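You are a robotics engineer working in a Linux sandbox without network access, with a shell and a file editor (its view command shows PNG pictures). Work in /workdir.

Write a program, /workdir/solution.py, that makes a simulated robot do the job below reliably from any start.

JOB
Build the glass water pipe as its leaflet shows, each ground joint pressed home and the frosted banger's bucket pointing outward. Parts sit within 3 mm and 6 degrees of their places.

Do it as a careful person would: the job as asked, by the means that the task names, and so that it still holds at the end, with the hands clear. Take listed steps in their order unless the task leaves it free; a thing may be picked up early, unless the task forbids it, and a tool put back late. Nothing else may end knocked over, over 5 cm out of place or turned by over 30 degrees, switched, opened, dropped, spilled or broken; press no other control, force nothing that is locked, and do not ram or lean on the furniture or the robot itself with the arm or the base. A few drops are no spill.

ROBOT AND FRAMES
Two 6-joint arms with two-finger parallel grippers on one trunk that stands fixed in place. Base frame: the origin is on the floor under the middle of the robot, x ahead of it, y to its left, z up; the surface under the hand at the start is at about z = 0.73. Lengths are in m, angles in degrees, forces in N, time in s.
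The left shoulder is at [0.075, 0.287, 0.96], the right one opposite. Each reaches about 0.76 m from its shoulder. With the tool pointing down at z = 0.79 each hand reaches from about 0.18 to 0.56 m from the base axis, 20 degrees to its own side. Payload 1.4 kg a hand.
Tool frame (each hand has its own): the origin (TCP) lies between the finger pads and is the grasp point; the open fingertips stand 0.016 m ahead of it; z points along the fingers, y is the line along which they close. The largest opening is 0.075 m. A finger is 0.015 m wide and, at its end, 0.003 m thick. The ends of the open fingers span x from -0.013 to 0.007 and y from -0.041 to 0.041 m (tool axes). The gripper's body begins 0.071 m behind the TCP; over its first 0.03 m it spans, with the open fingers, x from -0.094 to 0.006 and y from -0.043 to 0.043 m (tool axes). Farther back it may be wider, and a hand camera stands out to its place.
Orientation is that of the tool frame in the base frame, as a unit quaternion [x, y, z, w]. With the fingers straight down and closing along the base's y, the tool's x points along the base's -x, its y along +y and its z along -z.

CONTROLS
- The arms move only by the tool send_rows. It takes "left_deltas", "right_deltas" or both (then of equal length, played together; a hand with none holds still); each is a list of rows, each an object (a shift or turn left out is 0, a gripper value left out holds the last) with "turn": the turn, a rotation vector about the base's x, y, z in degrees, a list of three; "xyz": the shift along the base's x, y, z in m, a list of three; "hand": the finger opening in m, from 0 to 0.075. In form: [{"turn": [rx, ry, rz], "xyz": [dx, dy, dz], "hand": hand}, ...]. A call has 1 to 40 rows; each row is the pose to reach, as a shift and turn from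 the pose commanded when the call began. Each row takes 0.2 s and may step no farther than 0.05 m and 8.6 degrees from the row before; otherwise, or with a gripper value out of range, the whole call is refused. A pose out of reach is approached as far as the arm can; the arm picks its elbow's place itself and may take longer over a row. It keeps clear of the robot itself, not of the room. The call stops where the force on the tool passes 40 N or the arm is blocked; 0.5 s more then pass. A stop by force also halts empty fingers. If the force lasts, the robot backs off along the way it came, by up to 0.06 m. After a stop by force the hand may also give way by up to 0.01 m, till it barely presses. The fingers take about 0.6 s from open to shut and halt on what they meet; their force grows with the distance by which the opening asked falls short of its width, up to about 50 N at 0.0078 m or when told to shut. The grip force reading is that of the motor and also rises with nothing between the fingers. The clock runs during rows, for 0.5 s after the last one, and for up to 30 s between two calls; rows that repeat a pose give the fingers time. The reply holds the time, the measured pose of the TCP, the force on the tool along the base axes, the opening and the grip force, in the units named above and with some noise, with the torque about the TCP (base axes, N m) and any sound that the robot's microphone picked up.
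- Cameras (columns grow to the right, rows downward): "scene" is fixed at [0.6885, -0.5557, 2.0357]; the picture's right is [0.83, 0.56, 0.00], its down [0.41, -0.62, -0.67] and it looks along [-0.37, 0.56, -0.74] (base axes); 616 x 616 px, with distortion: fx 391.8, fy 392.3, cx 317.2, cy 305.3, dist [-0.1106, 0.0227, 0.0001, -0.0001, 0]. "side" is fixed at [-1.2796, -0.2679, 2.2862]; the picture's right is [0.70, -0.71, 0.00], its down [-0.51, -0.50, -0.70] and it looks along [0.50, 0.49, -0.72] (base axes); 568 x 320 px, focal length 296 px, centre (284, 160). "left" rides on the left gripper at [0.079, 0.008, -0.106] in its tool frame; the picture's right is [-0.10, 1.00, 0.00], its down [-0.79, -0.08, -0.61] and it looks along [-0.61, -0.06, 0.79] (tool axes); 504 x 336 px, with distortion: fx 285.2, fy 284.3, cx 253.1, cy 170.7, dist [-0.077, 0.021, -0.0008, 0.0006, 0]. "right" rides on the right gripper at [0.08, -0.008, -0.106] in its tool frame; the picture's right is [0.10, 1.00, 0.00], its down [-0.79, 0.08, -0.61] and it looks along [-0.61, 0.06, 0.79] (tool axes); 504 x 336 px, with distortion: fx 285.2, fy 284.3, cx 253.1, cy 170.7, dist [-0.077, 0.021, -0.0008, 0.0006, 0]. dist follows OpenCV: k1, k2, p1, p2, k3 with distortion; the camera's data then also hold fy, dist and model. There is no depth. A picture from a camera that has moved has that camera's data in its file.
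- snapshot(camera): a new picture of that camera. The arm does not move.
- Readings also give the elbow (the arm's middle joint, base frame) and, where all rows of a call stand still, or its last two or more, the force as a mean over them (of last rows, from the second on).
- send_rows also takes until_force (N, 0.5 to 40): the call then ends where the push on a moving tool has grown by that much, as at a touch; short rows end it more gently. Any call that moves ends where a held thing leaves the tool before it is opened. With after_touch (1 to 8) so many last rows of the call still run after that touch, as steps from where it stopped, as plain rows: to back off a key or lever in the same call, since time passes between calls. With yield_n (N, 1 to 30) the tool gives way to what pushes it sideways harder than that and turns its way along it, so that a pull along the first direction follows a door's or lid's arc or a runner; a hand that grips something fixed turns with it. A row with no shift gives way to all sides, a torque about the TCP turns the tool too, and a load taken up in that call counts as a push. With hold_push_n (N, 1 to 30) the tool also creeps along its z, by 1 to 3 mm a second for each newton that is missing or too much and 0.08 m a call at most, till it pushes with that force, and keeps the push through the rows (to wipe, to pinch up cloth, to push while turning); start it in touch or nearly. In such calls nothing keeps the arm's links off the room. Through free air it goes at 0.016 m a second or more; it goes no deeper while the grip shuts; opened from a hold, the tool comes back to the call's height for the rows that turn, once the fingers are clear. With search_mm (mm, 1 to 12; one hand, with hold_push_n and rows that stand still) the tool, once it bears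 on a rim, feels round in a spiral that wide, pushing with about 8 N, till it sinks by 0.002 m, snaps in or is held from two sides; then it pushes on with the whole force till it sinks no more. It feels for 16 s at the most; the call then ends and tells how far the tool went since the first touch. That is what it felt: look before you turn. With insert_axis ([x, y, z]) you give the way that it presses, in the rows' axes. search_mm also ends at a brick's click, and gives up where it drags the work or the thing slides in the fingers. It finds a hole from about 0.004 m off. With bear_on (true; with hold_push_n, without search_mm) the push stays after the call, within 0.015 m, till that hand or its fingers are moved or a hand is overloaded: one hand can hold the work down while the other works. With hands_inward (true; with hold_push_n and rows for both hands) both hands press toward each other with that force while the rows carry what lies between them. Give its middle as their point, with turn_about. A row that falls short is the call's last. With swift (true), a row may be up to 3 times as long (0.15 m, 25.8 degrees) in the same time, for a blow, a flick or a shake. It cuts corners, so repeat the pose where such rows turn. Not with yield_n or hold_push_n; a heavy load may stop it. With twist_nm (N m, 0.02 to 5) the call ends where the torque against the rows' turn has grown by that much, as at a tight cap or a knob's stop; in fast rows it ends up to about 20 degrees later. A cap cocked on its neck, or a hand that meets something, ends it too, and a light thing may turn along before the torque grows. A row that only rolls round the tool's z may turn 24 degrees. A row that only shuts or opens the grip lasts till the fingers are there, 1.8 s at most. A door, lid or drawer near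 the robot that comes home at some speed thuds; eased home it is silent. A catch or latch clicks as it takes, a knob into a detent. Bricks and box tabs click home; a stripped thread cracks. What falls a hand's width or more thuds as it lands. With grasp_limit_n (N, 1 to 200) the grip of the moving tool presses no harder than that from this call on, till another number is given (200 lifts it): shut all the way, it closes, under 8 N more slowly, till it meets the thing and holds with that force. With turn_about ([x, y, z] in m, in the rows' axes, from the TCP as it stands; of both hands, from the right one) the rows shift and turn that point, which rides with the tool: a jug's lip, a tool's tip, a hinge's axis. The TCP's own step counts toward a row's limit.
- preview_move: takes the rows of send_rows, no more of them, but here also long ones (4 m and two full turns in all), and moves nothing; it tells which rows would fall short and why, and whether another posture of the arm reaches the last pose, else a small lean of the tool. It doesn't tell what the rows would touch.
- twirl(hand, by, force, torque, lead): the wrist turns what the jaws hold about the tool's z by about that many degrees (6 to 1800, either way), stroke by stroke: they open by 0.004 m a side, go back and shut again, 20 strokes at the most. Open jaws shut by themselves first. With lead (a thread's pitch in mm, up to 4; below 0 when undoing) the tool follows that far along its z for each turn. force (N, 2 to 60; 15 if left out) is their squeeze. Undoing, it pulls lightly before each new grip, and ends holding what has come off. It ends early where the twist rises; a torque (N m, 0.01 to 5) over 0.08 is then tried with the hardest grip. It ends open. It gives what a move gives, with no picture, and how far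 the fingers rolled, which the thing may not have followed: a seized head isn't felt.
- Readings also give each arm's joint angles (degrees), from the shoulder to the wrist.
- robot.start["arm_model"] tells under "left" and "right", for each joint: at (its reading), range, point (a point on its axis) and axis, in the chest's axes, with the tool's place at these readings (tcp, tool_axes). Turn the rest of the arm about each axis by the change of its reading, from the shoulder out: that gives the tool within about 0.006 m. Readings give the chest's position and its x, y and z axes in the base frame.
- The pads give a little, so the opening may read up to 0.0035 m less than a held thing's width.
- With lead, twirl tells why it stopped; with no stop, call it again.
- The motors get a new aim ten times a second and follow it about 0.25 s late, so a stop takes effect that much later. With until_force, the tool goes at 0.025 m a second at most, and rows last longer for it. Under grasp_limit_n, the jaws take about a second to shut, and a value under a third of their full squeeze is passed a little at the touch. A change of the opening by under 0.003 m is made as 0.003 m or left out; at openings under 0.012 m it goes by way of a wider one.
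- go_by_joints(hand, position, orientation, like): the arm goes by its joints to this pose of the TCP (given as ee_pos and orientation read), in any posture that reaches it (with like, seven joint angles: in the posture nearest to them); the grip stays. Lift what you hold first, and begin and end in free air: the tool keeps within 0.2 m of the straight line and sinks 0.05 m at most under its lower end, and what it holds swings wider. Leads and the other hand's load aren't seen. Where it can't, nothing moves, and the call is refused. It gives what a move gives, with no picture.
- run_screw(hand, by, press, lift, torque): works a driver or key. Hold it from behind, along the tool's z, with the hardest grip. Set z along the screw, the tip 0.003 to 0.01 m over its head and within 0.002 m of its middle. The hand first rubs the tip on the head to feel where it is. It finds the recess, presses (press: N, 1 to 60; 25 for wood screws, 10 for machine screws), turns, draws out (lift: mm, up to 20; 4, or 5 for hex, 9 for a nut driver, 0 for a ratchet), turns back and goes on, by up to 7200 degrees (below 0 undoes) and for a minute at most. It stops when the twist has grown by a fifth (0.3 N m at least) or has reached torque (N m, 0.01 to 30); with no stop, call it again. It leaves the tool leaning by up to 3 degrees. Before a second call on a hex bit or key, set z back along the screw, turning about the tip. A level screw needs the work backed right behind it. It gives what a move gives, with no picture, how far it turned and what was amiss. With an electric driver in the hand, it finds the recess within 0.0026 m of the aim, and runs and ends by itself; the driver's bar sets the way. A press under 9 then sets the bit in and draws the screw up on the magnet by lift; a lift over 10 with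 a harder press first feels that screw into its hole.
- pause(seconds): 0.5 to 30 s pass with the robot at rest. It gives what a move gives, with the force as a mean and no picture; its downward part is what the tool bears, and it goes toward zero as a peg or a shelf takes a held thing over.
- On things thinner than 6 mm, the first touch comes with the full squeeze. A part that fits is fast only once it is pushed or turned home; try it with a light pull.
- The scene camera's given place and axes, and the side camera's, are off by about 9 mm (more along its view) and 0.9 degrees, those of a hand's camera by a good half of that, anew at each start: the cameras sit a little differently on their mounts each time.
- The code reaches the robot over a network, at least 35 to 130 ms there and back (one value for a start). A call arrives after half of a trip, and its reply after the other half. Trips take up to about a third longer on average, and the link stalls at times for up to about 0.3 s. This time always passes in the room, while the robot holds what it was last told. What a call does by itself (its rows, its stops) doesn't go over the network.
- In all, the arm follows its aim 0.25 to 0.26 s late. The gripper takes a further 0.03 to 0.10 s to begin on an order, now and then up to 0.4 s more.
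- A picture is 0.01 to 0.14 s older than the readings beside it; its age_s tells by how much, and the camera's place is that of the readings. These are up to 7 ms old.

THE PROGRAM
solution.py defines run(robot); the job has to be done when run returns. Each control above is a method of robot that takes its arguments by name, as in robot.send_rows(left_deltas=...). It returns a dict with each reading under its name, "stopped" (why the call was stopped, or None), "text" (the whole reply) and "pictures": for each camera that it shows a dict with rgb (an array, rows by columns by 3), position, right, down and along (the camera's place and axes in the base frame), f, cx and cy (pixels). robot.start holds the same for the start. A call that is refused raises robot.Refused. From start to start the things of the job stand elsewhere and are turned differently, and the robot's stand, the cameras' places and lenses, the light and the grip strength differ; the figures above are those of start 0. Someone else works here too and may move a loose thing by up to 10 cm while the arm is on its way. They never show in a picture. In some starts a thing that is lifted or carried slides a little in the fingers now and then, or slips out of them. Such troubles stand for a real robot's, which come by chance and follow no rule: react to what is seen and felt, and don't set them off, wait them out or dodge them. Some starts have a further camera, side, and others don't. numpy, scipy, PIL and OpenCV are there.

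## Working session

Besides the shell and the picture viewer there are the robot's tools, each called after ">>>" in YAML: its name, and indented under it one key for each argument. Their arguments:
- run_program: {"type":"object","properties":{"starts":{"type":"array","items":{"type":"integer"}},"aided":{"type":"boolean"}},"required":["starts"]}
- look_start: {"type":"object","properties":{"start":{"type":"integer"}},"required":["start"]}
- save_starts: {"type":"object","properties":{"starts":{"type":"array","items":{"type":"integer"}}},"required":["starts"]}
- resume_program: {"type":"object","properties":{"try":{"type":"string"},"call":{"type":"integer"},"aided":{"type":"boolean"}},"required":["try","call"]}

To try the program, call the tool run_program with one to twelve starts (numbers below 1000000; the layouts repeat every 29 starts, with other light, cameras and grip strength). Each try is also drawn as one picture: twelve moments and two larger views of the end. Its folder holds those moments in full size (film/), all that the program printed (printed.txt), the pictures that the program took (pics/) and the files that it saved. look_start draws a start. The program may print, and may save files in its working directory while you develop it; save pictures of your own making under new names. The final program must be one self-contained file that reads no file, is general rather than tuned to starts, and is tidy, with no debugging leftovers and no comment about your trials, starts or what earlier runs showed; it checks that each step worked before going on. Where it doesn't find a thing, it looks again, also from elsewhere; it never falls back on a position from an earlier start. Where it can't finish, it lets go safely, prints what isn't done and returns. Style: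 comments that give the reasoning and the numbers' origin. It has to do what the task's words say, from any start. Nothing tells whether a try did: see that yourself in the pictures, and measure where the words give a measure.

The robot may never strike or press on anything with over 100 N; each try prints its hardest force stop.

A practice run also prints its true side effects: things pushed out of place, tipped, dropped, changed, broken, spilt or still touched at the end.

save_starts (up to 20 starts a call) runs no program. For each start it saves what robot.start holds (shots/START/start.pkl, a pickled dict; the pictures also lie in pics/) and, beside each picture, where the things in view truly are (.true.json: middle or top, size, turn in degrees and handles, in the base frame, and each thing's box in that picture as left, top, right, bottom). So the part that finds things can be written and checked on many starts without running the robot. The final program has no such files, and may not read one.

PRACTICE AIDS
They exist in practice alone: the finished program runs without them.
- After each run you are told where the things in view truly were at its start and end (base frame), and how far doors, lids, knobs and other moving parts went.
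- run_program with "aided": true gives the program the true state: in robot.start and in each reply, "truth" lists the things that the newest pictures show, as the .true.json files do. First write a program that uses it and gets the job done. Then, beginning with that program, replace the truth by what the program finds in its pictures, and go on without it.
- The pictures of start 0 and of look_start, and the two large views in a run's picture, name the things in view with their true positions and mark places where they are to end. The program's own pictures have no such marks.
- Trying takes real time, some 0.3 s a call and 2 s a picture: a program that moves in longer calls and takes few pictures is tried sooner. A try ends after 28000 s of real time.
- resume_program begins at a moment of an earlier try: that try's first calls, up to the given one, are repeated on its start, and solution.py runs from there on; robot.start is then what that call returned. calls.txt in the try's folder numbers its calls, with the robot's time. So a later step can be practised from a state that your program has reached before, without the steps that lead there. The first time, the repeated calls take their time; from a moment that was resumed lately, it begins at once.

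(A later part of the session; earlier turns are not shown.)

```bash
cd /workdir && cat src/00_head.py src/10_math.py src/40_kit.py src/50_world.py
```

```text
"""Builds the stacking glass water pipe."""
import base64
import copy
import functools
import lzma

import cv2
import numpy as np
from numpy.lib.stride_tricks import sliding_window_view
from scipy.sparse.csgraph import dijkstra
from scipy.spatial import ConvexHull
from scipy.spatial.transform import Rotation

# ----------------------------------------------------------------------------- rigid motions
# A pose is a 4 x 4 matrix. Most helpers also take stacks of them, for the planner's sake.

UP = np.array([0.0, 0.0, 1.0])
MM = 1e-3
DEG = np.pi / 180


def length(v):
    return np.linalg.norm(v, axis=-1)


def unit(v):
    return v / (length(v)[..., None] + 1e-12)


def skew(v):
    return np.array([[0, -v[2], v[1]], [v[2], 0, -v[0]], [-v[1], v[0], 0]])


def turn(rotvec):
    """Rotation matrix of a rotation vector in radians."""
    rotvec = np.array(rotvec, float)
    return Rotation.from_rotvec(rotvec.reshape(-1, 3)).as_matrix().reshape(rotvec.shape + (3,))


def rotvec_of(matrix):
    return Rotation.from_matrix(matrix).as_rotvec()


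def frame(place=(0, 0, 0), axes=np.eye(3)):
    pose = np.zeros(np.broadcast_shapes(np.shape(place)[:-1], np.shape(axes)[:-2]) + (4, 4))
    pose[..., :3, :3], pose[..., :3, 3], pose[..., 3, 3] = axes, place, 1
    return pose


def upright(place, yaw=0.0):
    return frame(place, turn(np.multiply.outer(yaw, UP)))


def shifted(pose, by):
    return frame(pose[..., :3, 3] + by, pose[..., :3, :3])


def inverse(pose):
    back = pose[..., :3, :3].swapaxes(-1, -2)
    return frame(-(back @ pose[..., :3, 3:])[..., 0], back)


def carry(pose, points):
    """Points given in a pose's frame, seen from outside it."""
    moved = np.asarray(points) @ pose[..., :3, :3].swapaxes(-1, -2)
    return moved + (pose[:, None, :3, 3] if pose.ndim == moved.ndim == 3 else pose[..., :3, 3])


def nudge(step):
    """The small motion with this shift and rotation vector."""
    return frame(step[:3], turn(step[3:]))


def adjoint(pose):
    """Maps a small motion in a frame's own axes to the same motion about the world's origin."""
    out = np.zeros((6, 6))
    out[:3, :3] = out[3:, 3:] = pose[:3, :3]
    out[:3, 3:] = skew(pose[:3, 3]) @ pose[:3, :3]
    return out


def between(a, b):
    """Shift and rotation vector, in the world's axes, that lead from pose a to pose b."""
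    return (b - a)[:3, 3], rotvec_of(b[:3, :3] @ a[:3, :3].T)


def moved_by(pose, shift, rotvec):
    return frame(pose[:3, 3] + shift, turn(rotvec) @ pose[:3, :3])


def angle_between(a, b):
    return np.arccos(np.clip((unit(a) * unit(b)).sum(-1), -1, 1))


def swing(a, b):
    """The shortest rotation that takes direction a to direction b."""
    axis = np.cross(a, b)
    if length(axis) < 1e-9:
        axis = np.cross(a, [0.36, 0.48, 0.8]) * 1e-9
    return turn(unit(axis * 1e6) * np.arctan2(length(axis), a @ b))


def heading(v):
    return np.arctan2(v[..., 1], v[..., 0])


def wrapped(angle):
    return (angle + np.pi) % (2 * np.pi) - np.pi


def tool_axes(yaw, pitch):
    """Fingers closing level, pointing along this heading, pitched this far forward of straight down."""
    return turn(np.multiply.outer(yaw, UP)) @ turn(np.multiply.outer(np.pi - pitch, (0, 1, 0)))


def combinations(*choices):
    """Every combination of these values, one flat array for each."""
    return [values.ravel() for values in np.meshgrid(*choices, indexing="ij")]


# ----------------------------------------------------------------------------- the kit

TABLE_Z = 0.73
BENCH_HALF_WIDTH = 0.66
(OTHER, PAPER, BAMBOO, PLATE, CLEAR, RED, BLUE, GREEN, TEAL, PURPLE, AMBER, YELLOW, PINK, BLACK, IVORY) = range(15)
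# Seen from the kit's middle, the bench's far right corner holds a heap of cloth, which is simply kept out of.
CORNER = [box(OTHER, (30, 400), (-700, -440), (0, 160))]
RACK_TOP = 29 * MM
RACK = [box(BAMBOO, (-90, 90), (-100, 100), (4, 29))]
LEAFLET = [Block(PAPER, [(x, side * y, z) for x, y, z in ((-96, 210, 0), (38, 210, 265), (96, 150, 0)) for side in (-1, 1)])]
BASE = [Block(PLATE, [(sx * (23 + 25 * np.cos(a)), sy * (85 + 25 * np.sin(a)), z) for sx in (-1, 1) for sy in (-1, 1)
                      for a in np.linspace(0, np.pi / 2, 7) for z in (0, 10.7)]),
        Lathe(CLEAR, [(11, 34), (44, 34), (54, 26), (58, 18.5), (85, 18.5)]),
        Lathe(CLEAR, [(11, 13.3), (78, 13.3)], frame((0, 0.08, 0))),
        Lathe(CLEAR, [(11, 13.3), (78, 13.3)], frame((0, -0.08, 0))),
        rod(CLEAR, (0, 33, 26), (0, 67, 26), 6), rod(CLEAR, (0, -33, 26), (0, -67, 26), 6)]
CHAMBER = [(0, 13.1), (21, 14.1), (21, 19.5), (29, 24), (52, 24), (55, 18.5), (81, 18.5)]
DIFFUSER = [(0, 12.8), (3.5, 12.8), (3.5, 4), (30, 4), (30, 6), (47, 6)]
SHAPES = {
    "long downstem": [Lathe(RED, [(0, 6.1), (35, 6.1), (35, 8.1), (56, 9.1), (56, 11.7), (81, 11.7)])],
    "small ash catcher": [Lathe(CLEAR, [(0, 6.2), (21, 7.1), (21, 19), (55, 19), (55, 12.5), (79, 12.5)])],
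    "short downstem": [Lathe(BLUE, [(0, 6.1), (19, 6.1), (19, 8.1), (40, 9.1), (40, 11.7), (65, 11.7)])],
    "round bowl": [Lathe(YELLOW, [(0, 6.2), (21, 7.1), (21, 11.3), (31, 16), (49, 16)])],
    "bowl lid": [Lathe(BLACK, [(0, 10), (8, 10), (8, 16), (12, 16), (12, 6.7), (27, 6.7)])],
    "first diffuser": [Lathe(AMBER, DIFFUSER)],
    "second diffuser": [Lathe(AMBER, DIFFUSER)],
    "blue chamber": [Lathe(BLUE, CHAMBER)],
    "green chamber": [Lathe(GREEN, CHAMBER)],
    "straight mouthpiece": [Lathe(TEAL, [(0, 13.1), (21, 14.1), (21, 18.8), (42, 15.8), (84, 15), (93, 20), (99, 20)])],
    "reclaim catcher": [Lathe(PURPLE, [(0, 8.1), (21, 9.1), (21, 15), (43, 15), (43, 11), (67, 11)])],
    "frosted banger": [Lathe(CLEAR, [(0, 6.2), (21, 7.1), (21, 9.8), (24, 9.8), (24, 5), (34, 5)]),
                       rod(CLEAR, (0, 0, 34), (0, -3, 41), 5), rod(CLEAR, (0, -3, 41), (0, -10, 44), 5),
                       rod(CLEAR, (0, -10, 44), (0, -30, 44), 5),
                       Lathe(CLEAR, [(22, 15), (55, 15)], frame((0, -0.044, 0)))],
    "banger liner": [Lathe(IVORY, [(0, 10.8), (25, 10.8), (25, 15), (37, 15)])],
    "bubble cap": [Lathe(PINK, [(0, 7), (8, 7), (8, 13.5), (17, 13.5), (22, 10.5), (26, 6), (40, 6)])],
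}
# rack (1 left, -1 right), row, column, height of the foot
SLOTS = {"long downstem": (1, 1, -1, 4), "small ash catcher": (1, 1, 0, 8), "green chamber": (1, 1, 1, 8),
         "short downstem": (1, 0, -1, 4), "round bowl": (1, 0, 0, 8), "first diffuser": (1, -1, -1, 4),
         "bowl lid": (1, -1, 0, 21), "reclaim catcher": (-1, 1, 1, 8), "straight mouthpiece": (-1, 1, 0, 8),
         "blue chamber": (-1, 1, -1, 8), "frosted banger": (-1, 0, 1, 8), "banger liner": (-1, -1, 1, 4),
         "bubble cap": (-1, -1, 0, 21), "second diffuser": (-1, -1, -1, 4)}
# the part that takes it, where its foot then is in that part's frame, how deep it is in the socket
SEATS = {"first diffuser": ("base", (0, 0, 57), 28), "reclaim catcher": ("base", (0, -80, 57), 21),
         "long downstem": ("base", (0, 80, 22.5), 56), "blue chamber": ("base", (0, 0, 64), 21),
         "frosted banger": ("reclaim catcher", (0, 0, 46), 21), "small ash catcher": ("long downstem", (0, 0, 60), 21),
         "second diffuser": ("blue chamber", (0, 0, 53), 28), "banger liner": ("frosted banger", (0, -44, 29), 25),
         "short downstem": ("small ash catcher", (0, 0, 40), 40), "green chamber": ("blue chamber", (0, 0, 60), 21),
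         "bubble cap": ("banger liner", (0, 0, 29), 8), "round bowl": ("short downstem", (0, 0, 44), 21),
         "bowl lid": ("round bowl", (0, 0, 41), 8), "straight mouthpiece": ("green chamber", (0, 0, 60.5), 21)}
# How high over its seat each part's foot is clear of everything; a diffuser's stem stands 19 mm out of its socket.
CLEAR_HEIGHTS = {name: (depth + 19 * name.endswith("chamber")) * MM for name, (_, _, depth) in SEATS.items()}
# The leaflet's steps 2 to 6. Within a step the order is free; this one leaves the hand most room.
STEPS = [list(SEATS)[first:first + 3] for first in range(0, len(SEATS), 3)]
# These lie loose in their sockets; all other joints are ground cones that snap home.
DROP_IN = {"first diffuser", "second diffuser", "banger liner", "bubble cap", "bowl lid"}


def slot_pose(name):
    _, row, column, foot = SLOTS[name]
    return frame((0.062 * row, 0.068 * column, foot * MM))


# ----------------------------------------------------------------------------- the gripper

# Camera in the tool's frame as the robot reports it: shift and rotation vector.
MOUNT = {1: (0.0794, 0.0077, -0.107, -0.4967, -0.5474, 1.6014), -1: (0.0797, -0.0077, -0.106, -0.5333, -0.484, 1.4153)}
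# Edges of the left gripper's fingers that its camera sees against the background, triangulated
# from pictures at several openings: finger (sign of y), outward direction, corners in mm with y
# counted from that finger's face. The right gripper is the mirror image.
FINGER_EDGES = [
    (-1, (0, -1, 0), [(8.2, -1.7, 9.7), (8.2, -5.2, -10.5), (8.3, -6.1, -15.9), (8.5, -17.2, -42.9),
                      (8.4, -23.1, -56.4), (8.2, -23.2, -63.2)]),
    (1, (0, 1, 0), [(8.0, 2.2, 9.9), (8.1, 5.2, -7.8), (7.7, 6.8, -14.8), (6.6, 22.0, -48.5), (6.6, 23.0, -53.1),
                    (6.2, 23.4, -66.1)]),
    (-1, (0, 1, 0), [(5.5, -0.3, 14.9), (-6.4, -0.1, 13.9)]),
    (1, (0, -1, 0), [(6.7, 0.1, 14.1), (-6.1, 0.2, 15.2)]),
    (-1, (0, 1, 0), [(-8.9, -0.1, 9.8), (-17.4, -0.1, 0.2), (-30.1, -0.9, -13.9), (-46.8, -2.0, -32.3),
                     (-53.2, -2.4, -39.9)]),
    (1, (0, -1, 0), [(-9.4, 0.1, 9.9), (-17.4, 0.0, 0.1), (-29.5, 0.8, -13.3), (-43.3, 1.8, -28.3)]),
    (1, (0, 0, 1), [(8.3, -29.4, -65.9), (8.2, -13.3, -65.8)])]
# Cross-sections of a finger in mm: place along z, x of its far edge, thickness.
FINGER_SECTIONS = [(14.5, -6.5, 1.4), (-14, -30, 6), (-52, -63, 22.5), (-71, -90, 23.3)]
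FINGER = [[(x, y, z) for z, far, thick in pair for x, y in ((8, 0), (8, thick), (far, 0), (far, thick * 0.8))]
          for pair in zip(FINGER_SECTIONS, FINGER_SECTIONS[1:])]
FINGERS = {sign: [Block(OTHER, np.array(piece) * (1, sign, 1)) for piece in FINGER] for sign in (-1, 1)}
HAND_BODY = [box(OTHER, (-94, 8), (-43, 43), (-92, -65)), rod(OTHER, (-44, 0, -92), (-44, 0, -200), 33)]
HAND_CAMERA = [box(OTHER, (0, 70), (-8, 8), (-130, -115)), box(OTHER, (65, 105), (-26, 26), (-135, -100))]
WRIST_MOTOR = 0.075  # it stands out along the fifth joint's axis
LINKS = [[rod(OTHER, (0, 0, -25), (0, 0, reach / MM + 25), 38)] for reach in (UPPER_ARM, FOREARM, WRIST_LINK, WRIST_MOTOR)]
PLATFORM = [box(OTHER, (-80, 160), (-410, 410), (820, 910))]


def hand_spheres():
    """The gripper as spheres in the tool's frame: middles when shut, radii, and the way (along y) that each opens."""
    z, far, thick = np.array(FINGER_SECTIONS[::-1]).T
    spheres = []
    for at in np.r_[15.5, 11, 5, -2, -9, -17, -27, -38, -50, -62]:
        edge, wall = np.interp(at, z, far) - 1, np.interp(at, z, thick) + 0.5
        spheres += [(x, sign * y, at, 0, sign) for x in np.linspace(8, edge, 2 + int((8 - edge) / 13))
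                    for y in (0, wall) for sign in (-1, 1)]
    spheres += [(x, y, -82, 14, 0) for x in np.linspace(-84, -3, 5) for y in np.linspace(-36, 36, 4)]
    spheres += [(-44, 0, at, 40, 0) for at in (-115, -140, -166)]
    spheres += [(x, 0, -122, 10, 0) for x in (10, 35, 60)] + [(85, y, -114, 21, 0) for y in (-8, 8)]
    spheres = np.array(spheres)
    return spheres[:, :3] * MM, spheres[:, 3] * MM, spheres[:, 4]


HAND_POINTS, HAND_RADII, HAND_OPENS = hand_spheres()


def hand_points(poses, opening):
    """The spheres' middles for a stack of tool poses, with one opening or one for each."""
    spread = np.multiply.outer(opening / 2, HAND_OPENS)[..., None] * poses[:, None, :3, 1]
    return carry(poses, HAND_POINTS) + spread


# ----------------------------------------------------------------------------- what is where

class Body:
    """A rigid thing. Its pose is kept relative to what bears it: a rack, the part below or a hand."""

    def __init__(self, name, solids, first):
        self.name, self.solids, self.states = name, solids, slice(first, first + 6)
        self.parent, self.local, self.missed = None, None, False
        self.round = len(solids) == 1 and isinstance(solids[0], Lathe)
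        self.looks = sorted({solid.look for solid in solids})
        self.skin = np.concatenate([carry(solid.pose, solid.skin()) for solid in solids])
        self.middle = (self.skin.min(0) + self.skin.max(0)) / 2
        self.radius = length(self.skin - self.middle).max()

    @property
    def known(self):
        return self.local is not None and (self.parent is None or self.parent.known)

    @property
    def lost(self):
        """A thing that was missed at its place stays an obstacle there until it is found again."""
        return self.local is None or self.missed or self.parent is not None and self.parent.lost

    @property
    def pose(self):
        return self.local if self.parent is None else self.parent.pose @ self.local

    @property
    def centre(self):
        return carry(self.pose, self.middle)

    def rides_on(self, body):
        return self is body or isinstance(self.parent, Body) and self.parent.rides_on(body)

    def sensitivity(self, size):
        """How the body moves in the world with each of the estimated states."""
        out = np.zeros((6, size)) if self.parent is None else self.parent.sensitivity(size)
        out[:, self.states] = adjoint(self.pose)
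        return out

    def save(self):
        return self.local

    def restore(self, saved, step):
        self.local = None if saved is None else saved @ nudge(step)


class Arm:
    """An arm's readings and the errors in them: the camera's seat (6), the joints' zeros (6),
    the place of the whole arm (6) and the play that each joint happens to sit in (6)."""
    known, lost = True, False
    PLAY = np.array([0.15, 0.08, 0.1, 0.15, 0.2, 0.2]) * DEG
    SPREAD = np.r_[np.array([3.5, 3.5, 5.5]) * MM, [0.35 * DEG] * 3, [0.45 * DEG] * 3, [2 * DEG] * 3, [1 * MM] * 3,
                   [0.12 * DEG] * 3, PLAY]

    def __init__(self, name, side, first):
        self.name, self.side, self.states = name, side, slice(first, first + 24)
        self.errors, self.shoulder = np.zeros(24), frame(SHOULDER[side])
        self.for_zeros, self.for_sag = calibration(side)
        self.q = self.q_seen = self.read = self.reported_mount = self.opening = None

    def set_read(self, pose):
        self.read, self.q = pose, joints_for(self.side, pose)
        self.restore(self.errors, 0)

    def save(self):
        return self.errors

    def restore(self, saved, step):
        self.errors = saved + step
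        camera, zeros, place, play = self.errors.reshape(4, 6)
        self.mount, self.slack = nudge(np.array(MOUNT[self.side])) @ nudge(camera), zeros + play
        self.stand = self.shoulder @ nudge(self.for_zeros @ zeros + self.for_sag + place) @ inverse(self.shoulder)
        self.pose, self.points, self.axes = self.placed(self.q)

    def placed(self, q):
        """Like forward: where the arm truly is when it reads q."""
        tool, points, axes = forward(self.side, q + self.slack + sag(q))
        return self.stand @ tool, carry(self.stand, points), axes @ self.stand[:3, :3].T

    def reading_at(self, pose):
        """The joint angles that the arm reads when its tool truly is at pose."""
        q = joints_for(self.side, inverse(self.stand) @ pose) - self.slack
        return q - sag(q)

    def hand(self):
        """The gripper as groups of solids with their poses."""
        fingers = [(FINGERS[sign], self.pose @ frame((0, sign * self.opening / 2, 0))) for sign in (-1, 1)]
        return fingers + [(HAND_BODY, self.pose)]

    def whole(self):
        ways = np.r_[np.diff(self.points[1:5], axis=0), self.side * self.axes[4:5]]
        links = [(solids, frame(start, swing(UP, unit(way)))) for solids, start, way in zip(LINKS, self.points[1:], ways)]
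        return self.hand() + [(HAND_CAMERA, self.pose)] + links

    def sensitivity(self, size):
        out = np.zeros((6, size))
        joints = np.c_[np.cross(self.points, self.axes), self.axes].T
        whole = adjoint(self.shoulder)
        out[:, self.states][:, 6:] = np.c_[joints + whole @ self.for_zeros, whole, joints]
        return out

    @property
    def camera(self):
        return self.pose @ self.mount

    def camera_sensitivity(self, size):
        out = self.sensitivity(size)
        out[:, self.states][:, :6] = adjoint(self.camera)
        return out

    def finger_outline(self):
        rows = []
        for sign, outward, corners in FINGER_EDGES:
            corners = np.array(corners) * MM + (0, sign * self.opening / 2, 0)
            for a, b in zip(corners, corners[1:]):
                count = int(np.clip(length(b - a) / (2.5 * MM), 2, 8))
                rows += [np.r_[a + (k + 0.5) / count * (b - a), unit(b - a), outward] for k in range(count)]
        rows = np.array(rows) * np.tile((1, self.side, 1), 3)
        return rows[:, :3], rows[:, 3:6], rows[:, 6:]


class World:
    """All poses and the arms' errors in one Kalman filter that is fed with outlines in pictures."""

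    def __init__(self):
        self.arms = {1: Arm("left", 1, 0), -1: Arm("right", -1, 24)}
        shapes = dict(SHAPES, **{"base": BASE, "left rack": RACK, "right rack": RACK, "leaflet": LEAFLET})
        self.bodies = {name: Body(name, solids, 48 + 6 * k) for k, (name, solids) in enumerate(shapes.items())}
        self.base, self.racks = self.bodies["base"], {1: self.bodies["left rack"], -1: self.bodies["right rack"]}
        self.bench = None  # the kit's middle, which is where the base is first seen
        self.size = 48 + 6 * len(self.bodies)
        self.covariance = np.diag(np.r_[Arm.SPREAD, Arm.SPREAD, np.zeros(self.size - 48)] ** 2)
        self.nodes = list(self.arms.values()) + list(self.bodies.values())

    def known_bodies(self):
        return [body for body in self.bodies.values() if body.known]

    def seat(self, part):
        """Where the part belongs, turned like the base: that points the banger's bucket outward."""
        parent, foot, _ = SEATS[part.name]
        return frame(carry(self.bodies[parent].pose, np.array(foot) * MM), self.base.pose[:3, :3])

    def in_socket(self, part):
        return part.parent is self.bodies[SEATS[part.name][0]]

    def holes(self, body):
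        """The places that are made for a part, each as what has the hole and the part's pose in it."""
        if body.name in SEATS:
            rack, below = self.racks[SLOTS[body.name][0]], self.bodies[SEATS[body.name][0]]
            if not rack.lost:
                yield rack, rack.pose @ slot_pose(body.name)
            if not below.lost and below.rides_on(self.base):
                yield below, self.seat(body)

    def put(self, body, parent, pose, spread, about=None):
        """Start afresh with this body at pose."""
        body.parent, body.missed = parent, False
        body.local = pose if parent is None else inverse(parent.pose) @ pose
        self.covariance[body.states] = 0
        self.covariance[:, body.states] = 0
        self.loosen(body, spread, about)

    def loosen(self, body, spread, about=None):
        """Allow for a shift (mm) and a turn (degrees) in the frame about, or else upright about its middle."""
        about = frame(body.centre) if about is None else about
        root = adjoint(inverse(body.pose) @ about) * spread * np.repeat([MM, DEG], 3)
        root[5] *= not body.round
        self.covariance[body.states, body.states] += root @ root.T

    def save(self):
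        return self.covariance.copy(), [(node, vars(node).copy()) for node in self.nodes]

    def restore(self, saved):
        self.covariance = saved[0].copy()
        for node, state in saved[1]:
            vars(node).update(state)

    def age(self, arm):
        """A joint that has moved by a degree or so has forgotten where in its play it sat."""
        moved = np.inf if arm.q_seen is None else abs(arm.q - arm.q_seen)
        keep, arm.q_seen = 0.97 * np.exp(-moved / (1.5 * DEG)) * np.ones(6), arm.q
        play = np.arange(arm.states.stop - 6, arm.states.stop)
        self.covariance[play] *= keep[:, None]
        self.covariance[:, play] *= keep
        self.covariance[play, play] += (1 - keep ** 2) * Arm.PLAY ** 2
        arm.restore(arm.errors * np.r_[np.ones(18), keep], 0)

    def screens(self, arm):
        """Every solid that can hide a thing from this arm's camera, as (owner, solid, pose)."""
        other = self.arms[-arm.side]
        groups = ([(body, body.solids, body.pose) for body in self.bodies.values() if not body.lost]
                  + [(arm, *group) for group in arm.hand()] + [(other, *group) for group in other.whole()])
        return [(owner, solid, pose) for owner, solids, pose in groups for solid in solids]

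    def outlines(self, view, bodies, spacing=4):
        """Where the bodies show against another look, a point each spacing pixels:
        world points, pixels, outward normals, looks and the index of the body."""
        camera = view.arm.camera
        eye, found = camera[:3, 3], [np.zeros((0, 11))]
        for index, body in enumerate(bodies):
            for solid in body.solids:
                place = body.pose @ solid.pose
                ahead = carry(inverse(camera) @ place, solid.middle)
                if ahead[2] + solid.radius < 0.02 or np.hypot(*ahead[:2]) - 1.6 * solid.radius > 1.2 * ahead[2]:
                    continue
                step = spacing * max(length(ahead), 0.08) / view.focal * (1.5 if isinstance(solid, Block) else 1)
                points, along, outward = solid.outline(carry(inverse(place), eye), step)
                found.append(np.c_[carry(place, points), along @ place[:3, :3].T, outward @ place[:3, :3].T,
                                   np.tile((solid.look, index), (len(points), 1))])
        found = np.concatenate(found)
        pixels, normals, keep = view.normals(camera, found[:, :3], found[:, 3:6], found[:, 6:9])
        points, pixels, normals, (looks, owners) = found[keep, :3], pixels[keep], normals[keep], found[keep, 9:].T.astype(int)
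        rays = view.rays(camera, np.concatenate([pixels + by * normals for by in (0.4, 2.5, -1.5)]))
        keep, distance = np.ones(len(points), bool), length(points - eye) - 0.7 * MM
        for owner, solid, pose in self.screens(view.arm):
            beside, outside, inside = first_hit([solid], pose, eye, rays).reshape(3, -1)
            alike, own = looks == solid.look, owners == (bodies.index(owner) if owner in bodies else -1)
            keep &= np.where(alike & own, np.isinf(beside),
                             (np.minimum(outside, inside) > distance) & (np.isinf(outside) | ~alike))
        return points[keep], pixels[keep], normals[keep], looks[keep], owners[keep]

    def measure(self, view, bodies):
        """For each body in view and for the camera's own fingers: the outline (pixels, normals, looks), how
        a motion of the body against the camera shifts it, and how the states make that motion."""
        arm, terms = view.arm, {}
        points, pixels, normals, looks, owners = self.outlines(view, bodies)
        pieces = [(body, *(each[owners == k] for each in (points, pixels, normals, looks))) for k, body in enumerate(bodies)]
        live = arm is self.arms[arm.side]
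        if live:
            points, along, outward = arm.finger_outline()
            pixels, normals, keep = view.normals(arm.mount, points, along, outward)
            pieces.append((arm, carry(arm.pose, points[keep]), pixels[keep], normals[keep], np.full(keep.sum(), OTHER)))
        for body, points, *outline in pieces:
            if len(points) > 3:
                pull = view.gradients(arm.camera, points, outline[1])
                chain = body.sensitivity(self.size) - live * arm.camera_sensitivity(self.size)
                terms[view, body] = outline, np.c_[pull, np.cross(points, pull)], chain
        return terms

    def shown(self, views, body):
        """For each point in view on the outline of the body, and of all that it bears: is it there within 2 pixels?"""
        shown, family = [np.zeros(0, bool)], [each for each in self.bodies.values() if not each.lost and each.rides_on(body)]
        for view in views:
            _, pixels, normals, looks, _ = self.outlines(view, family)
            if len(pixels):
                shown.append(view.edges(pixels, normals, looks, 2)[1] > 0)
        return np.concatenate(shown)

    def agreement(self, views, body):
        """The share of that outline that is there; low, too, where little of it is in view."""
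        shown = self.shown(views, body)
        return shown.sum() / (len(shown) + 5)

    def fit(self, views, bodies):
        """Update from these views, seeking each outline within ever fewer pixels. An outline
        that still disagrees in the end belongs to something that has moved, and is left out."""
        saved = [node.save() for node in self.nodes]
        values, vectors = np.linalg.eigh(self.covariance)
        root = (vectors * np.sqrt(np.maximum(values, 0)))[:, values > 1e-14]
        step, information, widest = np.zeros(root.shape[1]), np.eye(root.shape[1]), np.inf
        for most in (45, 30, 18, 10, 5, 3):
            if most > 1.5 * widest:
                continue
            terms, widest = [], 0
            for view in views:
                for outline, slopes, chain in self.measure(view, bodies).values():
                    chain = chain @ root
                    reach = min(most, 8 + 4 * np.sqrt((slopes @ (chain @ chain.T) * slopes).sum(1).mean()))
                    misfit, trust = view.edges(*outline, int(reach))
                    widest = max(widest, reach)
                    if most > 5 or ((abs(misfit) < most / 2) & (trust > 0)).mean() > 0.3:
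                        terms.append((misfit, trust, slopes, chain, max(0.6, reach / 5)))
            start = step
            for _ in range(4):
                information, pull = np.eye(len(step)), -step
                for misfit, trust, slopes, chain, scale in terms:
                    left = misfit - slopes @ (chain @ (step - start))
                    # Neighbouring points share their errors: an outline counts as some 25 points at most.
                    weight = trust / (1 + (left / scale) ** 2) ** 1.5 / (scale ** 2 * (1 + len(left) / 25))
                    information = information + chain.T @ (slopes.T @ (weight[:, None] * slopes)) @ chain
                    pull = pull + chain.T @ (slopes.T @ (weight * left))
                step = step + np.linalg.solve(information, pull)
            change = root @ step
            for node, before in zip(self.nodes, saved):
                node.restore(before, change[node.states])
        self.covariance = root @ np.linalg.solve(information, root.T)
        return step @ step
```

```bash
cd /workdir && cat src/55_plan.py src/60_motion.py
```

```text
# ----------------------------------------------------------------------------- planning

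BACK_OFF = 0.05      # along the fingers, which takes their tips clear of any part
SPARE = 0.018        # by which the fingers open wider than the part
LIFT = 0.045         # takes any part out of its hole in the rack
FIRM_PUSH = 22       # N; the ground joints snap home at 5 to 17
GOOD_ENOUGH = 3.2    # merit of a move that needs no search for a regrasp; the best have about 4.7
PARK = {side: frame((0.30, 0.33 * side, 1.02), tool_axes(0.0, 25 * DEG)) for side in (1, -1)}


class Grips:
    """The ways to hold a part: tool poses in its frame, with width, worth and the push that each may give.

    The fingers close across one of its cylinders, pitched by any angle to the cylinder's axis."""

    def __init__(self, part):
        poses, widths, worths, pushes = [], [], [], []
        for solid in part.solids:
            for z0, z1, r0, slope in zip(solid.z0, solid.z1, solid.r0, solid.slope):
                in_socket = solid is part.solids[0] and z0 < (SEATS[part.name][2] - 0.1) * MM
                if in_socket or abs(slope) > 0.05 or z1 - z0 < (5 if part.round else 9) * MM:
                    continue
                height, depth, pitch, spin = combinations(
                    np.linspace(z0 + 2 * MM, z1 - 2 * MM, 4), np.array([0, 6, 11]) * MM,
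                    np.arange(-135, 130, 10) * DEG, [0.0] if part.round else np.arange(24) * 15 * DEG)
                tools = frame(np.outer(height, UP), tool_axes(spin, pitch)) @ frame(np.outer(-depth, UP))
                contact = self.contact(tools, z0, z1)
                width, tools = 2 * max(r0, r0 + slope * (z1 - z0)), solid.pose @ tools
                good = contact > 4 * MM
                # No wider piece of the part may come between the fingers, even 2 mm off the aim.
                for miss in (-2 * MM, 2 * MM):
                    points = hand_points(shifted(tools[good], miss * solid.pose[:3, 2]), width + 1 * MM)
                    room = clearance_from(part.solids, frame(), points.reshape(-1, 3), 0.045)
                    good[good] = (room.reshape(points.shape[:2]) > HAND_RADII).all(1)
                # A push beside the joint pries at it, and from about 1 N m on tips the base.
                lever = length(carry(solid.pose, np.outer(height[good], UP))[:, :2])
                poses += [tools[good]]
                widths += [np.full(good.sum(), width)]
                worths += [np.minimum(contact[good] / (14 * MM), 1) - 15 * depth[good] - 6 * lever]
                pushes += [np.minimum(0.75 / np.maximum(lever, 1e-3), 30)]
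        self.poses, self.widths, self.worths, self.pushes = map(np.concatenate, (poses, widths, worths, pushes))

    @staticmethod
    def contact(tools, z0, z1):
        """Length of the cylinder's axis that lies on the pads, 2 mm inside the fingers' edges."""
        x, _, z = np.moveaxis(carry(inverse(tools), np.outer(np.linspace(z0, z1, 24), UP)), -1, 0) / MM
        at, far, _ = np.array(FINGER_SECTIONS[::-1]).T
        return ((abs(z - 0.5) < 12.5) & (x < 6) & (x > np.interp(z, at, far) + 2)).mean(1) * (z1 - z0)


def rest_poses(part):
    """How a part can rest on a level top: its poses with the middle over the origin, the steadiest first."""
    normals = -ConvexHull(part.skin).equations[:, :3]
    if part.round:
        outline = np.c_[np.hypot(*part.skin[:, :2].T), part.skin[:, 2]]
        flat = -ConvexHull(np.r_[outline, outline * (-1, 1)]).equations
        normals = np.c_[abs(flat[:, 0]), 0 * flat[:, 0], flat[:, 1]]
    heights = ((part.skin.mean(0) - part.skin) @ normals.T).max(0)
    kept = []
    for k in np.argsort(heights):
        near = angle_between(normals, normals[k]) < 25 * DEG
        if heights[k] < heights[near].min() + 1 * MM and all(angle_between(normals[k], n) > 12 * DEG for n in kept):
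            kept.append(normals[k])
    axes = np.array([swing(normal, UP) for normal in kept])
    return frame(np.c_[-(axes @ part.middle)[:, :2], -(part.skin @ axes[:, 2].T).min(0)], axes)


def backed_off(pose, by=BACK_OFF):
    return shifted(pose, -by * pose[..., :3, 2])


class Move:
    """Taking a part with a grip (the tool's pose in its frame) and bringing it to the pose goal."""

    def __init__(self, merit, arm, grip, width, push, goal, to_seat):
        self.merit, self.arm, self.grip, self.width, self.push = merit, arm, grip, width, push
        self.goal, self.to_seat = goal, to_seat


class Planner:
    """Finds grips, viewpoints and ways for the arms that keep clear of everything known."""

    def __init__(self, world):
        self.world, self.random = world, np.random.default_rng(0)
        self.grips = {name: Grips(world.bodies[name]) for name in SEATS}
        self.failed = []  # tool poses at which something went wrong; others are tried first

    def room(self, arm, poses, opening, ignore=(), close=(), sweep=(0,)):
        """Clearance of the arm and its load at each tool pose, with the other arm shifted by each of sweep. The
        fingertips may come 6 mm nearer to the table and to the bodies in close, since a touch there is harmless."""
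        world = self.world
        _, joints, axes = arm.placed(arm.reading_at(poses))
        forearm = np.stack([joints[:, 3] + share * (joints[:, 2] - joints[:, 3]) for share in (0, 0.25, 0.5)]
                           + [joints[:, 4] + share * WRIST_MOTOR * arm.side * axes[:, 4] for share in (0.55, 0.92)], 1)
        loads = [body for body in world.known_bodies() if body.parent is arm]
        points = np.concatenate([hand_points(poses, opening), forearm]
                                + [carry(poses @ body.local, body.skin) for body in loads], 1)
        radii, leeway = np.zeros((2, points.shape[1]))
        radii[:len(HAND_RADII) + 5] = np.r_[HAND_RADII, [0.05] * 5]
        leeway[np.flatnonzero(HAND_POINTS[:, 2] > -0.02)] = 6 * MM
        room, flat = points[..., 2] - TABLE_Z + leeway, points.reshape(-1, 3)
        # The leaflet and the robot are known less well than the glass, so they get a wider berth.
        things = [(body.solids, body.pose, leeway if body in close else -0.01 if body.solids is LEAFLET else 0)
                  for body in world.known_bodies() if body not in ignore and body not in loads]
        things += [(PLATFORM, frame(), -0.005)]
        if world.bench is not None:
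            things += [(CORNER, world.bench, 0)]
            room = np.minimum(room, BENCH_HALF_WIDTH - abs(points[..., 1] - world.bench[1, 3]))
        things += [(solids, shifted(pose, by), -0.015) for solids, pose in world.arms[-arm.side].whole() for by in sweep]
        for solids, pose, allowance in things:
            room = np.minimum(room, clearance_from(solids, pose, flat, 0.1).reshape(room.shape) + allowance)
        return (room - radii).min(1)

    def merit(self, arm, poses, widths, lift, part, close):
        """How good each tool pose is for closing on the part or letting it go; -inf where it will not do."""
        merit = np.full(len(poses), -np.inf)
        index = np.flatnonzero((abs(poses[:, 2, 1]) < 0.3) & (poses[:, 2, 2] < 0.1))
        poses, widths = poses[index], widths[index]
        q = arm.reading_at(np.array([poses, shifted(poses, lift * UP), backed_off(poses)]))
        q, margin = q[0], joint_margin(q).min(0)
        room = np.where(margin > 4 * DEG, 1.0, -1.0)
        for tools, opening in ((poses, widths + SPARE), (poses, widths), (backed_off(poses), widths + SPARE)):
            left = np.flatnonzero(room > 2 * MM)
            for batch in (left[first:first + 300] for first in range(0, len(left), 300)):
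                room[batch] = np.minimum(room[batch], self.room(arm, tools[batch], opening[batch], [part], close, ()))
        ease = np.minimum(room / (12 * MM), 1) + np.minimum(margin / (12 * DEG), 1)
        strain = abs(poses[:, 2, 1]) + 0.1 * abs(q[:, 5]) + 0.1 * abs(q[:, 4] - np.pi / 2)
        for failed in self.failed:
            strain += 0.7 * (abs((poses - failed) * (1, 1, 1, 10)).max((1, 2)) < 0.35)
        merit[index] = np.where(room > 2 * MM, ease - strain, -np.inf)
        return merit

    def rate(self, arm, part, poses, grips, widths, lift, close=()):
        """Merit of each grip (columns) on the part at each pose (rows), and the poses spun about its axis to suit."""
        poses = poses[:, None]
        if part.round:
            axis = poses[..., :3, 2]
            tilted = turn(np.multiply.outer(angle_between(axis, UP), (0, 1, 0)))
            poses = (upright(poses[..., :3, 3], heading(axis)) @ frame(axes=tilted)
                     @ upright((0, 0, 0), np.arange(24) * 15 * DEG))
        tools = poses[:, None] @ grips[:, None]
        widths = np.broadcast_to(widths[:, None], tools.shape[:3]).ravel()
        merit = self.merit(arm, tools.reshape(-1, 4, 4), widths, lift, part, close).reshape(tools.shape[:3])
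        return merit.max(2), poses[np.arange(len(poses))[:, None], merit.argmax(2)]

    def rate_seat(self, arm, part, grips, widths):
        """Like rate, at the part's seat. A low pitch lets the camera see the joint and spares the soft wrist."""
        merit, poses = self.rate(arm, part, self.world.seat(part)[None], grips, widths, CLEAR_HEIGHTS[part.name] + 0.02,
                                 [self.world.bodies[SEATS[part.name][0]]])
        pitch = angle_between(grips[:, :3, 2], -UP) * np.where(grips[:, 2, 0] < 0, 1, -1.5)
        return merit[0] - 0.8 * abs(pitch - 12 * DEG), poses[0]

    def rate_pick(self, arm, part, grips, widths):
        supports = [self.world.base, *self.world.racks.values(), part.parent]
        merit, poses = self.rate(arm, part, part.pose[None], grips, widths, LIFT, supports)
        return merit[0], poses[0]

    def resting_places(self, part):
        """Stacks of poses for the part on the table with 25 mm to spare for rolling: in its steadiest rest and, on a wide
        foot, so nearly upright that it will right itself. The table begins 0.26 m before the kit's middle."""
        rests, lean = [rest_poses(part)[0]], self.steadiness(part, frame()) - 12 * DEG
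        if lean > 8 * DEG:
            rests += [frame(-(part.skin @ axes[2]).min() * UP, axes) for axes in (np.eye(3), turn((0, lean, 0)))]
        for rest in rests:
            count = 30 if rest[2, 2] > 0.9 else 300
            spots = self.world.bench[:3, 3] + self.random.uniform((-0.18, -0.42, 0), (0.06, 0.42, 0), (4 * count, 3))
            poses = upright(spots, self.random.uniform(-np.pi, np.pi, len(spots))) @ rest
            points = carry(poses, part.skin)
            room = np.min([clearance_from(body.solids, body.pose, points.reshape(-1, 3)).reshape(points.shape[:2]).min(1)
                           for body in self.world.known_bodies() if body is not part], 0)
            yield poses[room > 0.025][:count]

    @staticmethod
    def steadiness(part, rest):
        """The angle by which a standing part has to tip before it falls."""
        points = carry(rest, part.skin)
        foot = points[points[:, 2] < 0.5 * MM, :2]
        weight = points.mean(0)
        ways = leaning(np.arange(16) * np.pi / 8, np.array([1.0, 0]), np.array([0, 1.0]))
        return np.arctan2(((foot - weight[:2]) @ ways.T).max(0).min(), weight[2])

    @staticmethod
    def spread_out(grips, merit, count=8):
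        """The best grips that differ from one another in their direction."""
        chosen = []
        for k in np.argsort(-merit):
            if merit[k] == -np.inf or len(chosen) == count:
                break
            if all(abs(grips[k, :3, :3] - grips[j, :3, :3]).max() > 0.1 for j in chosen):
                chosen.append(k)
        return np.array(chosen, int)

    def move(self, merit, arm, part, k, start, goal, to_seat):
        """The move with the part's grip k, which was rated with the part spun to start and to goal."""
        grips, spin = self.grips[part.name], inverse(part.pose) @ start
        return Move(merit, arm, spin @ grips.poses[k], grips.widths[k], grips.pushes[k], goal @ inverse(spin), to_seat)

    def seat_worths(self, part):
        """For each arm: what each grip is worth for seating the part, and the part's pose then. A grip that cannot
        press a joint home costs a second one, in which nothing else matters as much."""
        grips, worths = self.grips[part.name], {}
        cost = 0 if part.name in DROP_IN else 6 if self.world.in_socket(part) else 0.4
        for arm in self.world.arms.values():
            merit, poses = self.rate_seat(arm, part, grips.poses, grips.widths)
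            lags = lag_per_newton(*arm.placed(arm.reading_at(poses @ grips.poses))[1:], poses[:, None, :3, 3])
            push = np.minimum(grips.pushes, MOST_LAG / abs(lags).max(1))
            worths[arm] = merit + grips.worths - cost * np.maximum(1 - push / FIRM_PUSH, 0), poses
        return worths

    def stopovers(self, part, worths):
        """The places on the table from which the part is best taken to its seat, with that move's merit."""
        grips, chosen = self.grips[part.name], []
        for places in self.resting_places(part):
            onward = np.full(len(places), -9.0)
            for arm, (worth, _) in worths.items():
                few = self.spread_out(grips.poses, worth, 14)
                if len(few):
                    merit = self.rate(arm, part, places, grips.poses[few], grips.widths[few], LIFT)[0]
                    onward = np.maximum(onward, (merit + worth[few]).max(1))
            best = np.argsort(-onward)[:50]
            chosen.append((places[best], onward[best]))
        return map(np.concatenate, zip(*chosen))

    def next_move(self, part):
        """The pick and the put-down that bring the part to its seat, or else to a place on the table
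        from where a new grip will: a lying part is first turned so that it points at the arm."""
        grips, worths, moves = self.grips[part.name], self.seat_worths(part), []
        for arm, (worth, goals) in worths.items():
            fit = np.flatnonzero(worth > -np.inf)
            if len(fit):
                merit, starts = self.rate_pick(arm, part, grips.poses[fit], grips.widths[fit])
                best = (merit + worth[fit]).argmax()
                moves.append(self.move(merit[best] + worth[fit[best]], arm, part, fit[best], starts[best], goals[fit[best]], True))
        if not self.world.in_socket(part) and all(move.merit < GOOD_ENOUGH for move in moves):
            places, onward = self.stopovers(part, worths)
            for arm in worths:
                picks, starts = self.rate_pick(arm, part, grips.poses, grips.widths)
                few = self.spread_out(grips.poses, picks + grips.worths)
                if len(few):
                    merit, goals = self.rate(arm, part, places, grips.poses[few], grips.widths[few], LIFT)
                    # The worse of the two moves counts most, and a regrasp has to gain something.
                    first = merit + (picks + grips.worths)[few] - 0.8
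                    merit = 0.8 * np.minimum(first, onward[:, None]) + 0.1 * (first + onward[:, None]) - 0.5
                    place, k = np.unravel_index(merit.argmax(), merit.shape)
                    moves.append(self.move(merit.max(), arm, part, few[k], starts[few[k]], goals[place, k], False))
        return max((move for move in moves if move.merit > -5), default=None, key=lambda move: move.merit)

    def put_down(self, part):
        """The best pose on the table for the part as it sits in the hand now."""
        arm, (places, onward) = part.parent, self.stopovers(part, self.seat_worths(part))
        places = np.concatenate([places, *self.resting_places(part)])
        onward = np.r_[np.maximum(onward, 0), np.zeros(len(places) - len(onward))]
        merit, goals = self.rate(arm, part, places, inverse(part.local)[None], np.array([arm.opening]), LIFT)
        return goals[(merit[:, 0] + onward).argmax(), 0]

    def viewpoint(self, arm, target, distance, unlike=(), ignore=(), sweep=(0,)):
        """A tool pose whose camera sees the target from about this distance, clear of the fingers
        in the picture and, as far as can be, square to the directions in unlike."""
        yaw, pitch, far, side = combinations(np.arange(-120, 121, 15), np.arange(-25, 70, 13), (1, 1.25, 1.55), (-0.35, 0, 0.35))
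        tools = frame(axes=tool_axes(heading(target - SHOULDER[arm.side]) + yaw * DEG, pitch * DEG))
        cameras = tools @ arm.mount
        sights = (cameras[:, :3, :3] @ unit(np.c_[side, 0 * side - 0.24, 0 * side + 1])[..., None])[..., 0]
        tools = shifted(tools, target - sights * (far * distance)[:, None] - cameras[:, :3, 3])
        q = arm.reading_at(tools)
        # The hand stays above any part that may be lying about unseen.
        keep = (joint_margin(q) > 6 * DEG) & (hand_points(tools, arm.opening)[..., 2].min(1) > TABLE_Z + 0.07)
        tools, sights, q, far, side = tools[keep], sights[keep], q[keep], far[keep], side[keep]
        if not len(tools):
            return None
        room = self.room(arm, tools, arm.opening, sweep=sweep)
        hidden = np.zeros(len(tools))
        for offset in np.r_[np.eye(3), -np.eye(3)] * 0.012:
            hidden += np.any([first_hit([solid], pose, target + offset, -sights) < far * distance
                              for owner, solid, pose in self.world.screens(arm) if owner is not arm and owner not in ignore], 0)
        merit = np.minimum(room / 0.04, 1) - 0.3 * hidden - (far - 1) - 0.2 * abs(side) - 0.05 * length(q - arm.q)
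        for other in unlike:
            merit += 2 * length(np.cross(sights, unit(other))) / len(unlike)
        merit[room < 0.02] = -np.inf
        return tools[merit.argmax()] if merit.max() > -np.inf else None

    def route(self, arm, goal, opening, least=0.0):
        """Joint angles along a clear way to a goal with at least this room, and the room at each; None if there is none.
        The way is the cheapest through a few raised poses, whose legs are checked only as they are needed."""
        ends = np.array([arm.pose, goal])
        raised = [shifted(ends, height * UP + back * unit((SHOULDER[arm.side] - ends[:, :3, 3]) * (1, 1, 0)))
                  for height, back in ((0.03, 0), (0.07, 0), (0.13, 0), (0.06, 0.07), (0.14, 0.1), (0, 0.08))]
        q = arm.reading_at(np.concatenate([ends, backed_off(ends), PARK[arm.side][None]] + raised))
        q = np.r_[q, q[:2].mean(0) + self.random.normal(size=(12, 6)) * (0.2, 0.3, 0.3, 0.3, 0.2, 0.2)]
        poses = arm.placed(q)[0]
        room = self.room(arm, poses, opening)
        if room[1] < least or joint_margin(q[1]) < 0.5 * DEG:
            return None
        floor = min(0.012, room[0] - 2 * MM, room[1] - 2 * MM)
        keep = np.r_[True, True, (joint_margin(q[2:]) > 3 * DEG) & (room[2:] > floor)]
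        q, poses = q[keep], poses[keep]
        cost = length(poses[:, None, :3, 3] - poses[:, :3, 3]) + 0.1 * length(q[:, None] - q) + 0.02
        legs = {}
        while True:
            total, previous = dijkstra(cost, indices=0, return_predecessors=True)
            if np.isinf(total[1]):
                return None
            stops = [1]
            while stops[0]:
                stops.insert(0, previous[stops[0]])
            pairs = list(zip(stops, stops[1:]))
            if all(pair in legs for pair in pairs):
                return [legs[pair] for pair in pairs]
            for a, b in set(pairs) - set(legs):
                along = np.linspace(q[a], q[b], 3 + int(cost[a, b] / 0.012))
                room = self.room(arm, arm.placed(along)[0], opening)
                legs[a, b] = along, room
                crowding = (np.maximum(1 - room / 0.035, 0) ** 2).mean()
                cost[a, b] = cost[a, b] * (1 + 25 * crowding) if room.min() >= floor else np.inf


# ----------------------------------------------------------------------------- moving

class Hands:
    """The robot's controls in terms of true tool poses.

    A joint comes to rest short of its aim by its friction and sag. Every move therefore
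    changes the aim by as much as the joints have to change, which keeps that lag out of it."""

    def __init__(self, robot, world):
        self.robot, self.world, self.snaps = robot, world, 0
        self.note(robot.start)
        self.aim = {arm: arm.q for arm in world.arms.values()}
        for arm in world.arms.values():
            arm.reported_mount = inverse(arm.read) @ self.reported_camera(robot.start["pictures"][arm.name])

    @staticmethod
    def reported_camera(picture):
        axes = Rotation.from_matrix(np.c_[picture["right"], picture["down"], picture["along"]]).as_matrix()
        return frame(picture["position"], axes)

    def note(self, reply):
        self.reply = reply
        self.snaps += "snap" in reply.get("text", "")
        for arm in self.world.arms.values():
            axes = Rotation.from_quat(reply[arm.name + "_orientation"]).as_matrix()
            arm.set_read(frame(reply[arm.name + "_ee_pos"], axes))
            arm.opening = reply[arm.name + "_opening"]

    def force(self, arm):
        """The force on the tool, as a mean where the last rows stood still."""
        return np.array(self.reply.get(arm.name + "_mean force", self.reply[arm.name + "_contact_force"]))

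    def picture(self, arm):
        picture = self.robot.snapshot(camera=arm.name)["pictures"][arm.name]
        arm.set_read(self.reported_camera(picture) @ inverse(arm.reported_mount))
        self.world.age(arm)
        return View(arm, picture)

    def play(self, arm, aims, opening=None, **options):
        """Send the arm through these joint aims, a row each. Tells whether it got through them all."""
        fingers = {} if opening is None else {"hand": float(np.clip(opening, 0, 0.075))}
        for first in range(0, len(aims), 40):
            batch, start = np.array(aims[first:first + 40]), forward(arm.side, self.aim[arm])[0]
            steps = [between(start, pose) for pose in forward(arm.side, batch)[0]]
            rows = [dict(fingers, xyz=shift.tolist(), turn=(rotvec / DEG).tolist()) for shift, rotvec in steps]
            try:
                self.note(self.robot.send_rows(**{arm.name + "_deltas": rows}, **options))
            except self.robot.Refused:
                return False
            # After a stop, or a row that fell short, the robot takes the pose where it is for its aim.
            if self.reply["stopped"] or "out of reach" in self.reply["text"]:
                self.aim.update({each: each.q for each in (self.aim if self.reply["stopped"] else [arm])})
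                return False
            self.aim[arm] = batch[-1]
        return True

    @staticmethod
    def paced(arm, along, stride):
        """Rows along these joint angles that step by stride at most, and by 7.5 degrees."""
        poses = forward(arm.side, along)[0]
        turns = length(rotvec_of(poses[1:, :3, :3] @ poses[:-1, :3, :3].swapaxes(1, 2)))
        time = np.r_[0, np.cumsum(np.maximum(length(np.diff(poses[:, :3, 3], axis=0)) / stride, turns / (7.5 * DEG)) + 1e-6)]
        rows = np.linspace(0, time[-1], 2 + int(time[-1]))[1:]
        return list(np.transpose([np.interp(rows, time, angles) for angles in along.T]))

    def aim_for(self, arm, aim, stride=0.012, still=0):
        """Change the joints' aim and hold it for so many rows."""
        return self.play(arm, self.paced(arm, np.array([self.aim[arm], aim]), stride) + [aim] * still)

    def glide(self, arm, pose, stride=0.012, still=0, opening=None):
        """Take the tool to a pose nearby along a straight line."""
        shift, rotvec = between(arm.pose, pose)
        shares = np.linspace(0, 1, 2 + int(length(shift) / 0.015 + length(rotvec) / 0.2))
        along = np.array([arm.reading_at(moved_by(arm.pose, share * shift, share * rotvec)) for share in shares])
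        rows = self.paced(arm, along - along[0] + self.aim[arm], stride)
        return self.play(arm, rows + rows[-1:] * still, opening)

    def settle(self, arm, pose, within=0.8 * MM, tries=3):
        """Correct until the tool is at pose; its height matters half as much. Tells whether the way was free:
        friction swallows up to 7 mm of a correction, and one that fails by more is taken back."""
        for _ in range(tries):
            aim, (shift, rotvec) = self.aim[arm], between(arm.pose, pose)
            if length(shift * (1, 1, 0.5)) < within and length(rotvec) < 1.2 * DEG:
                break
            if not self.glide(arm, moved_by(arm.pose, shift, 0.8 * rotvec)):
                return False
            if length(between(arm.pose, pose)[0]) > max(0.7 * length(shift), 8 * MM):
                self.aim_for(arm, aim)
                return False
        return True

    def follow(self, arm, legs, opening=None):
        """Play a route of the planner's: slowly where there is little room, with a halt at each corner."""
        rows, lag = [], self.aim[arm] - arm.q
        way = np.cumsum([0] + [length(along[-1] - along[0]) for along, _ in legs])
        for (along, room), begin, end in zip(legs, way, way[1:]):
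            # After a long way the joints end up with another lag, which is best taken as none.
            share = np.linspace(begin, end, len(along))[:, None] / max(way[-1], 0.5)
            rows += self.paced(arm, along + (1 - share) * lag, np.clip(np.minimum(room[1:], room[:-1]), 0.012, 0.04))
            rows += rows[-1:]
        return self.play(arm, rows, opening)

    def fingers(self, arm, opening, **options):
        return self.play(arm, [self.aim[arm]] * 2, opening, **options)
```

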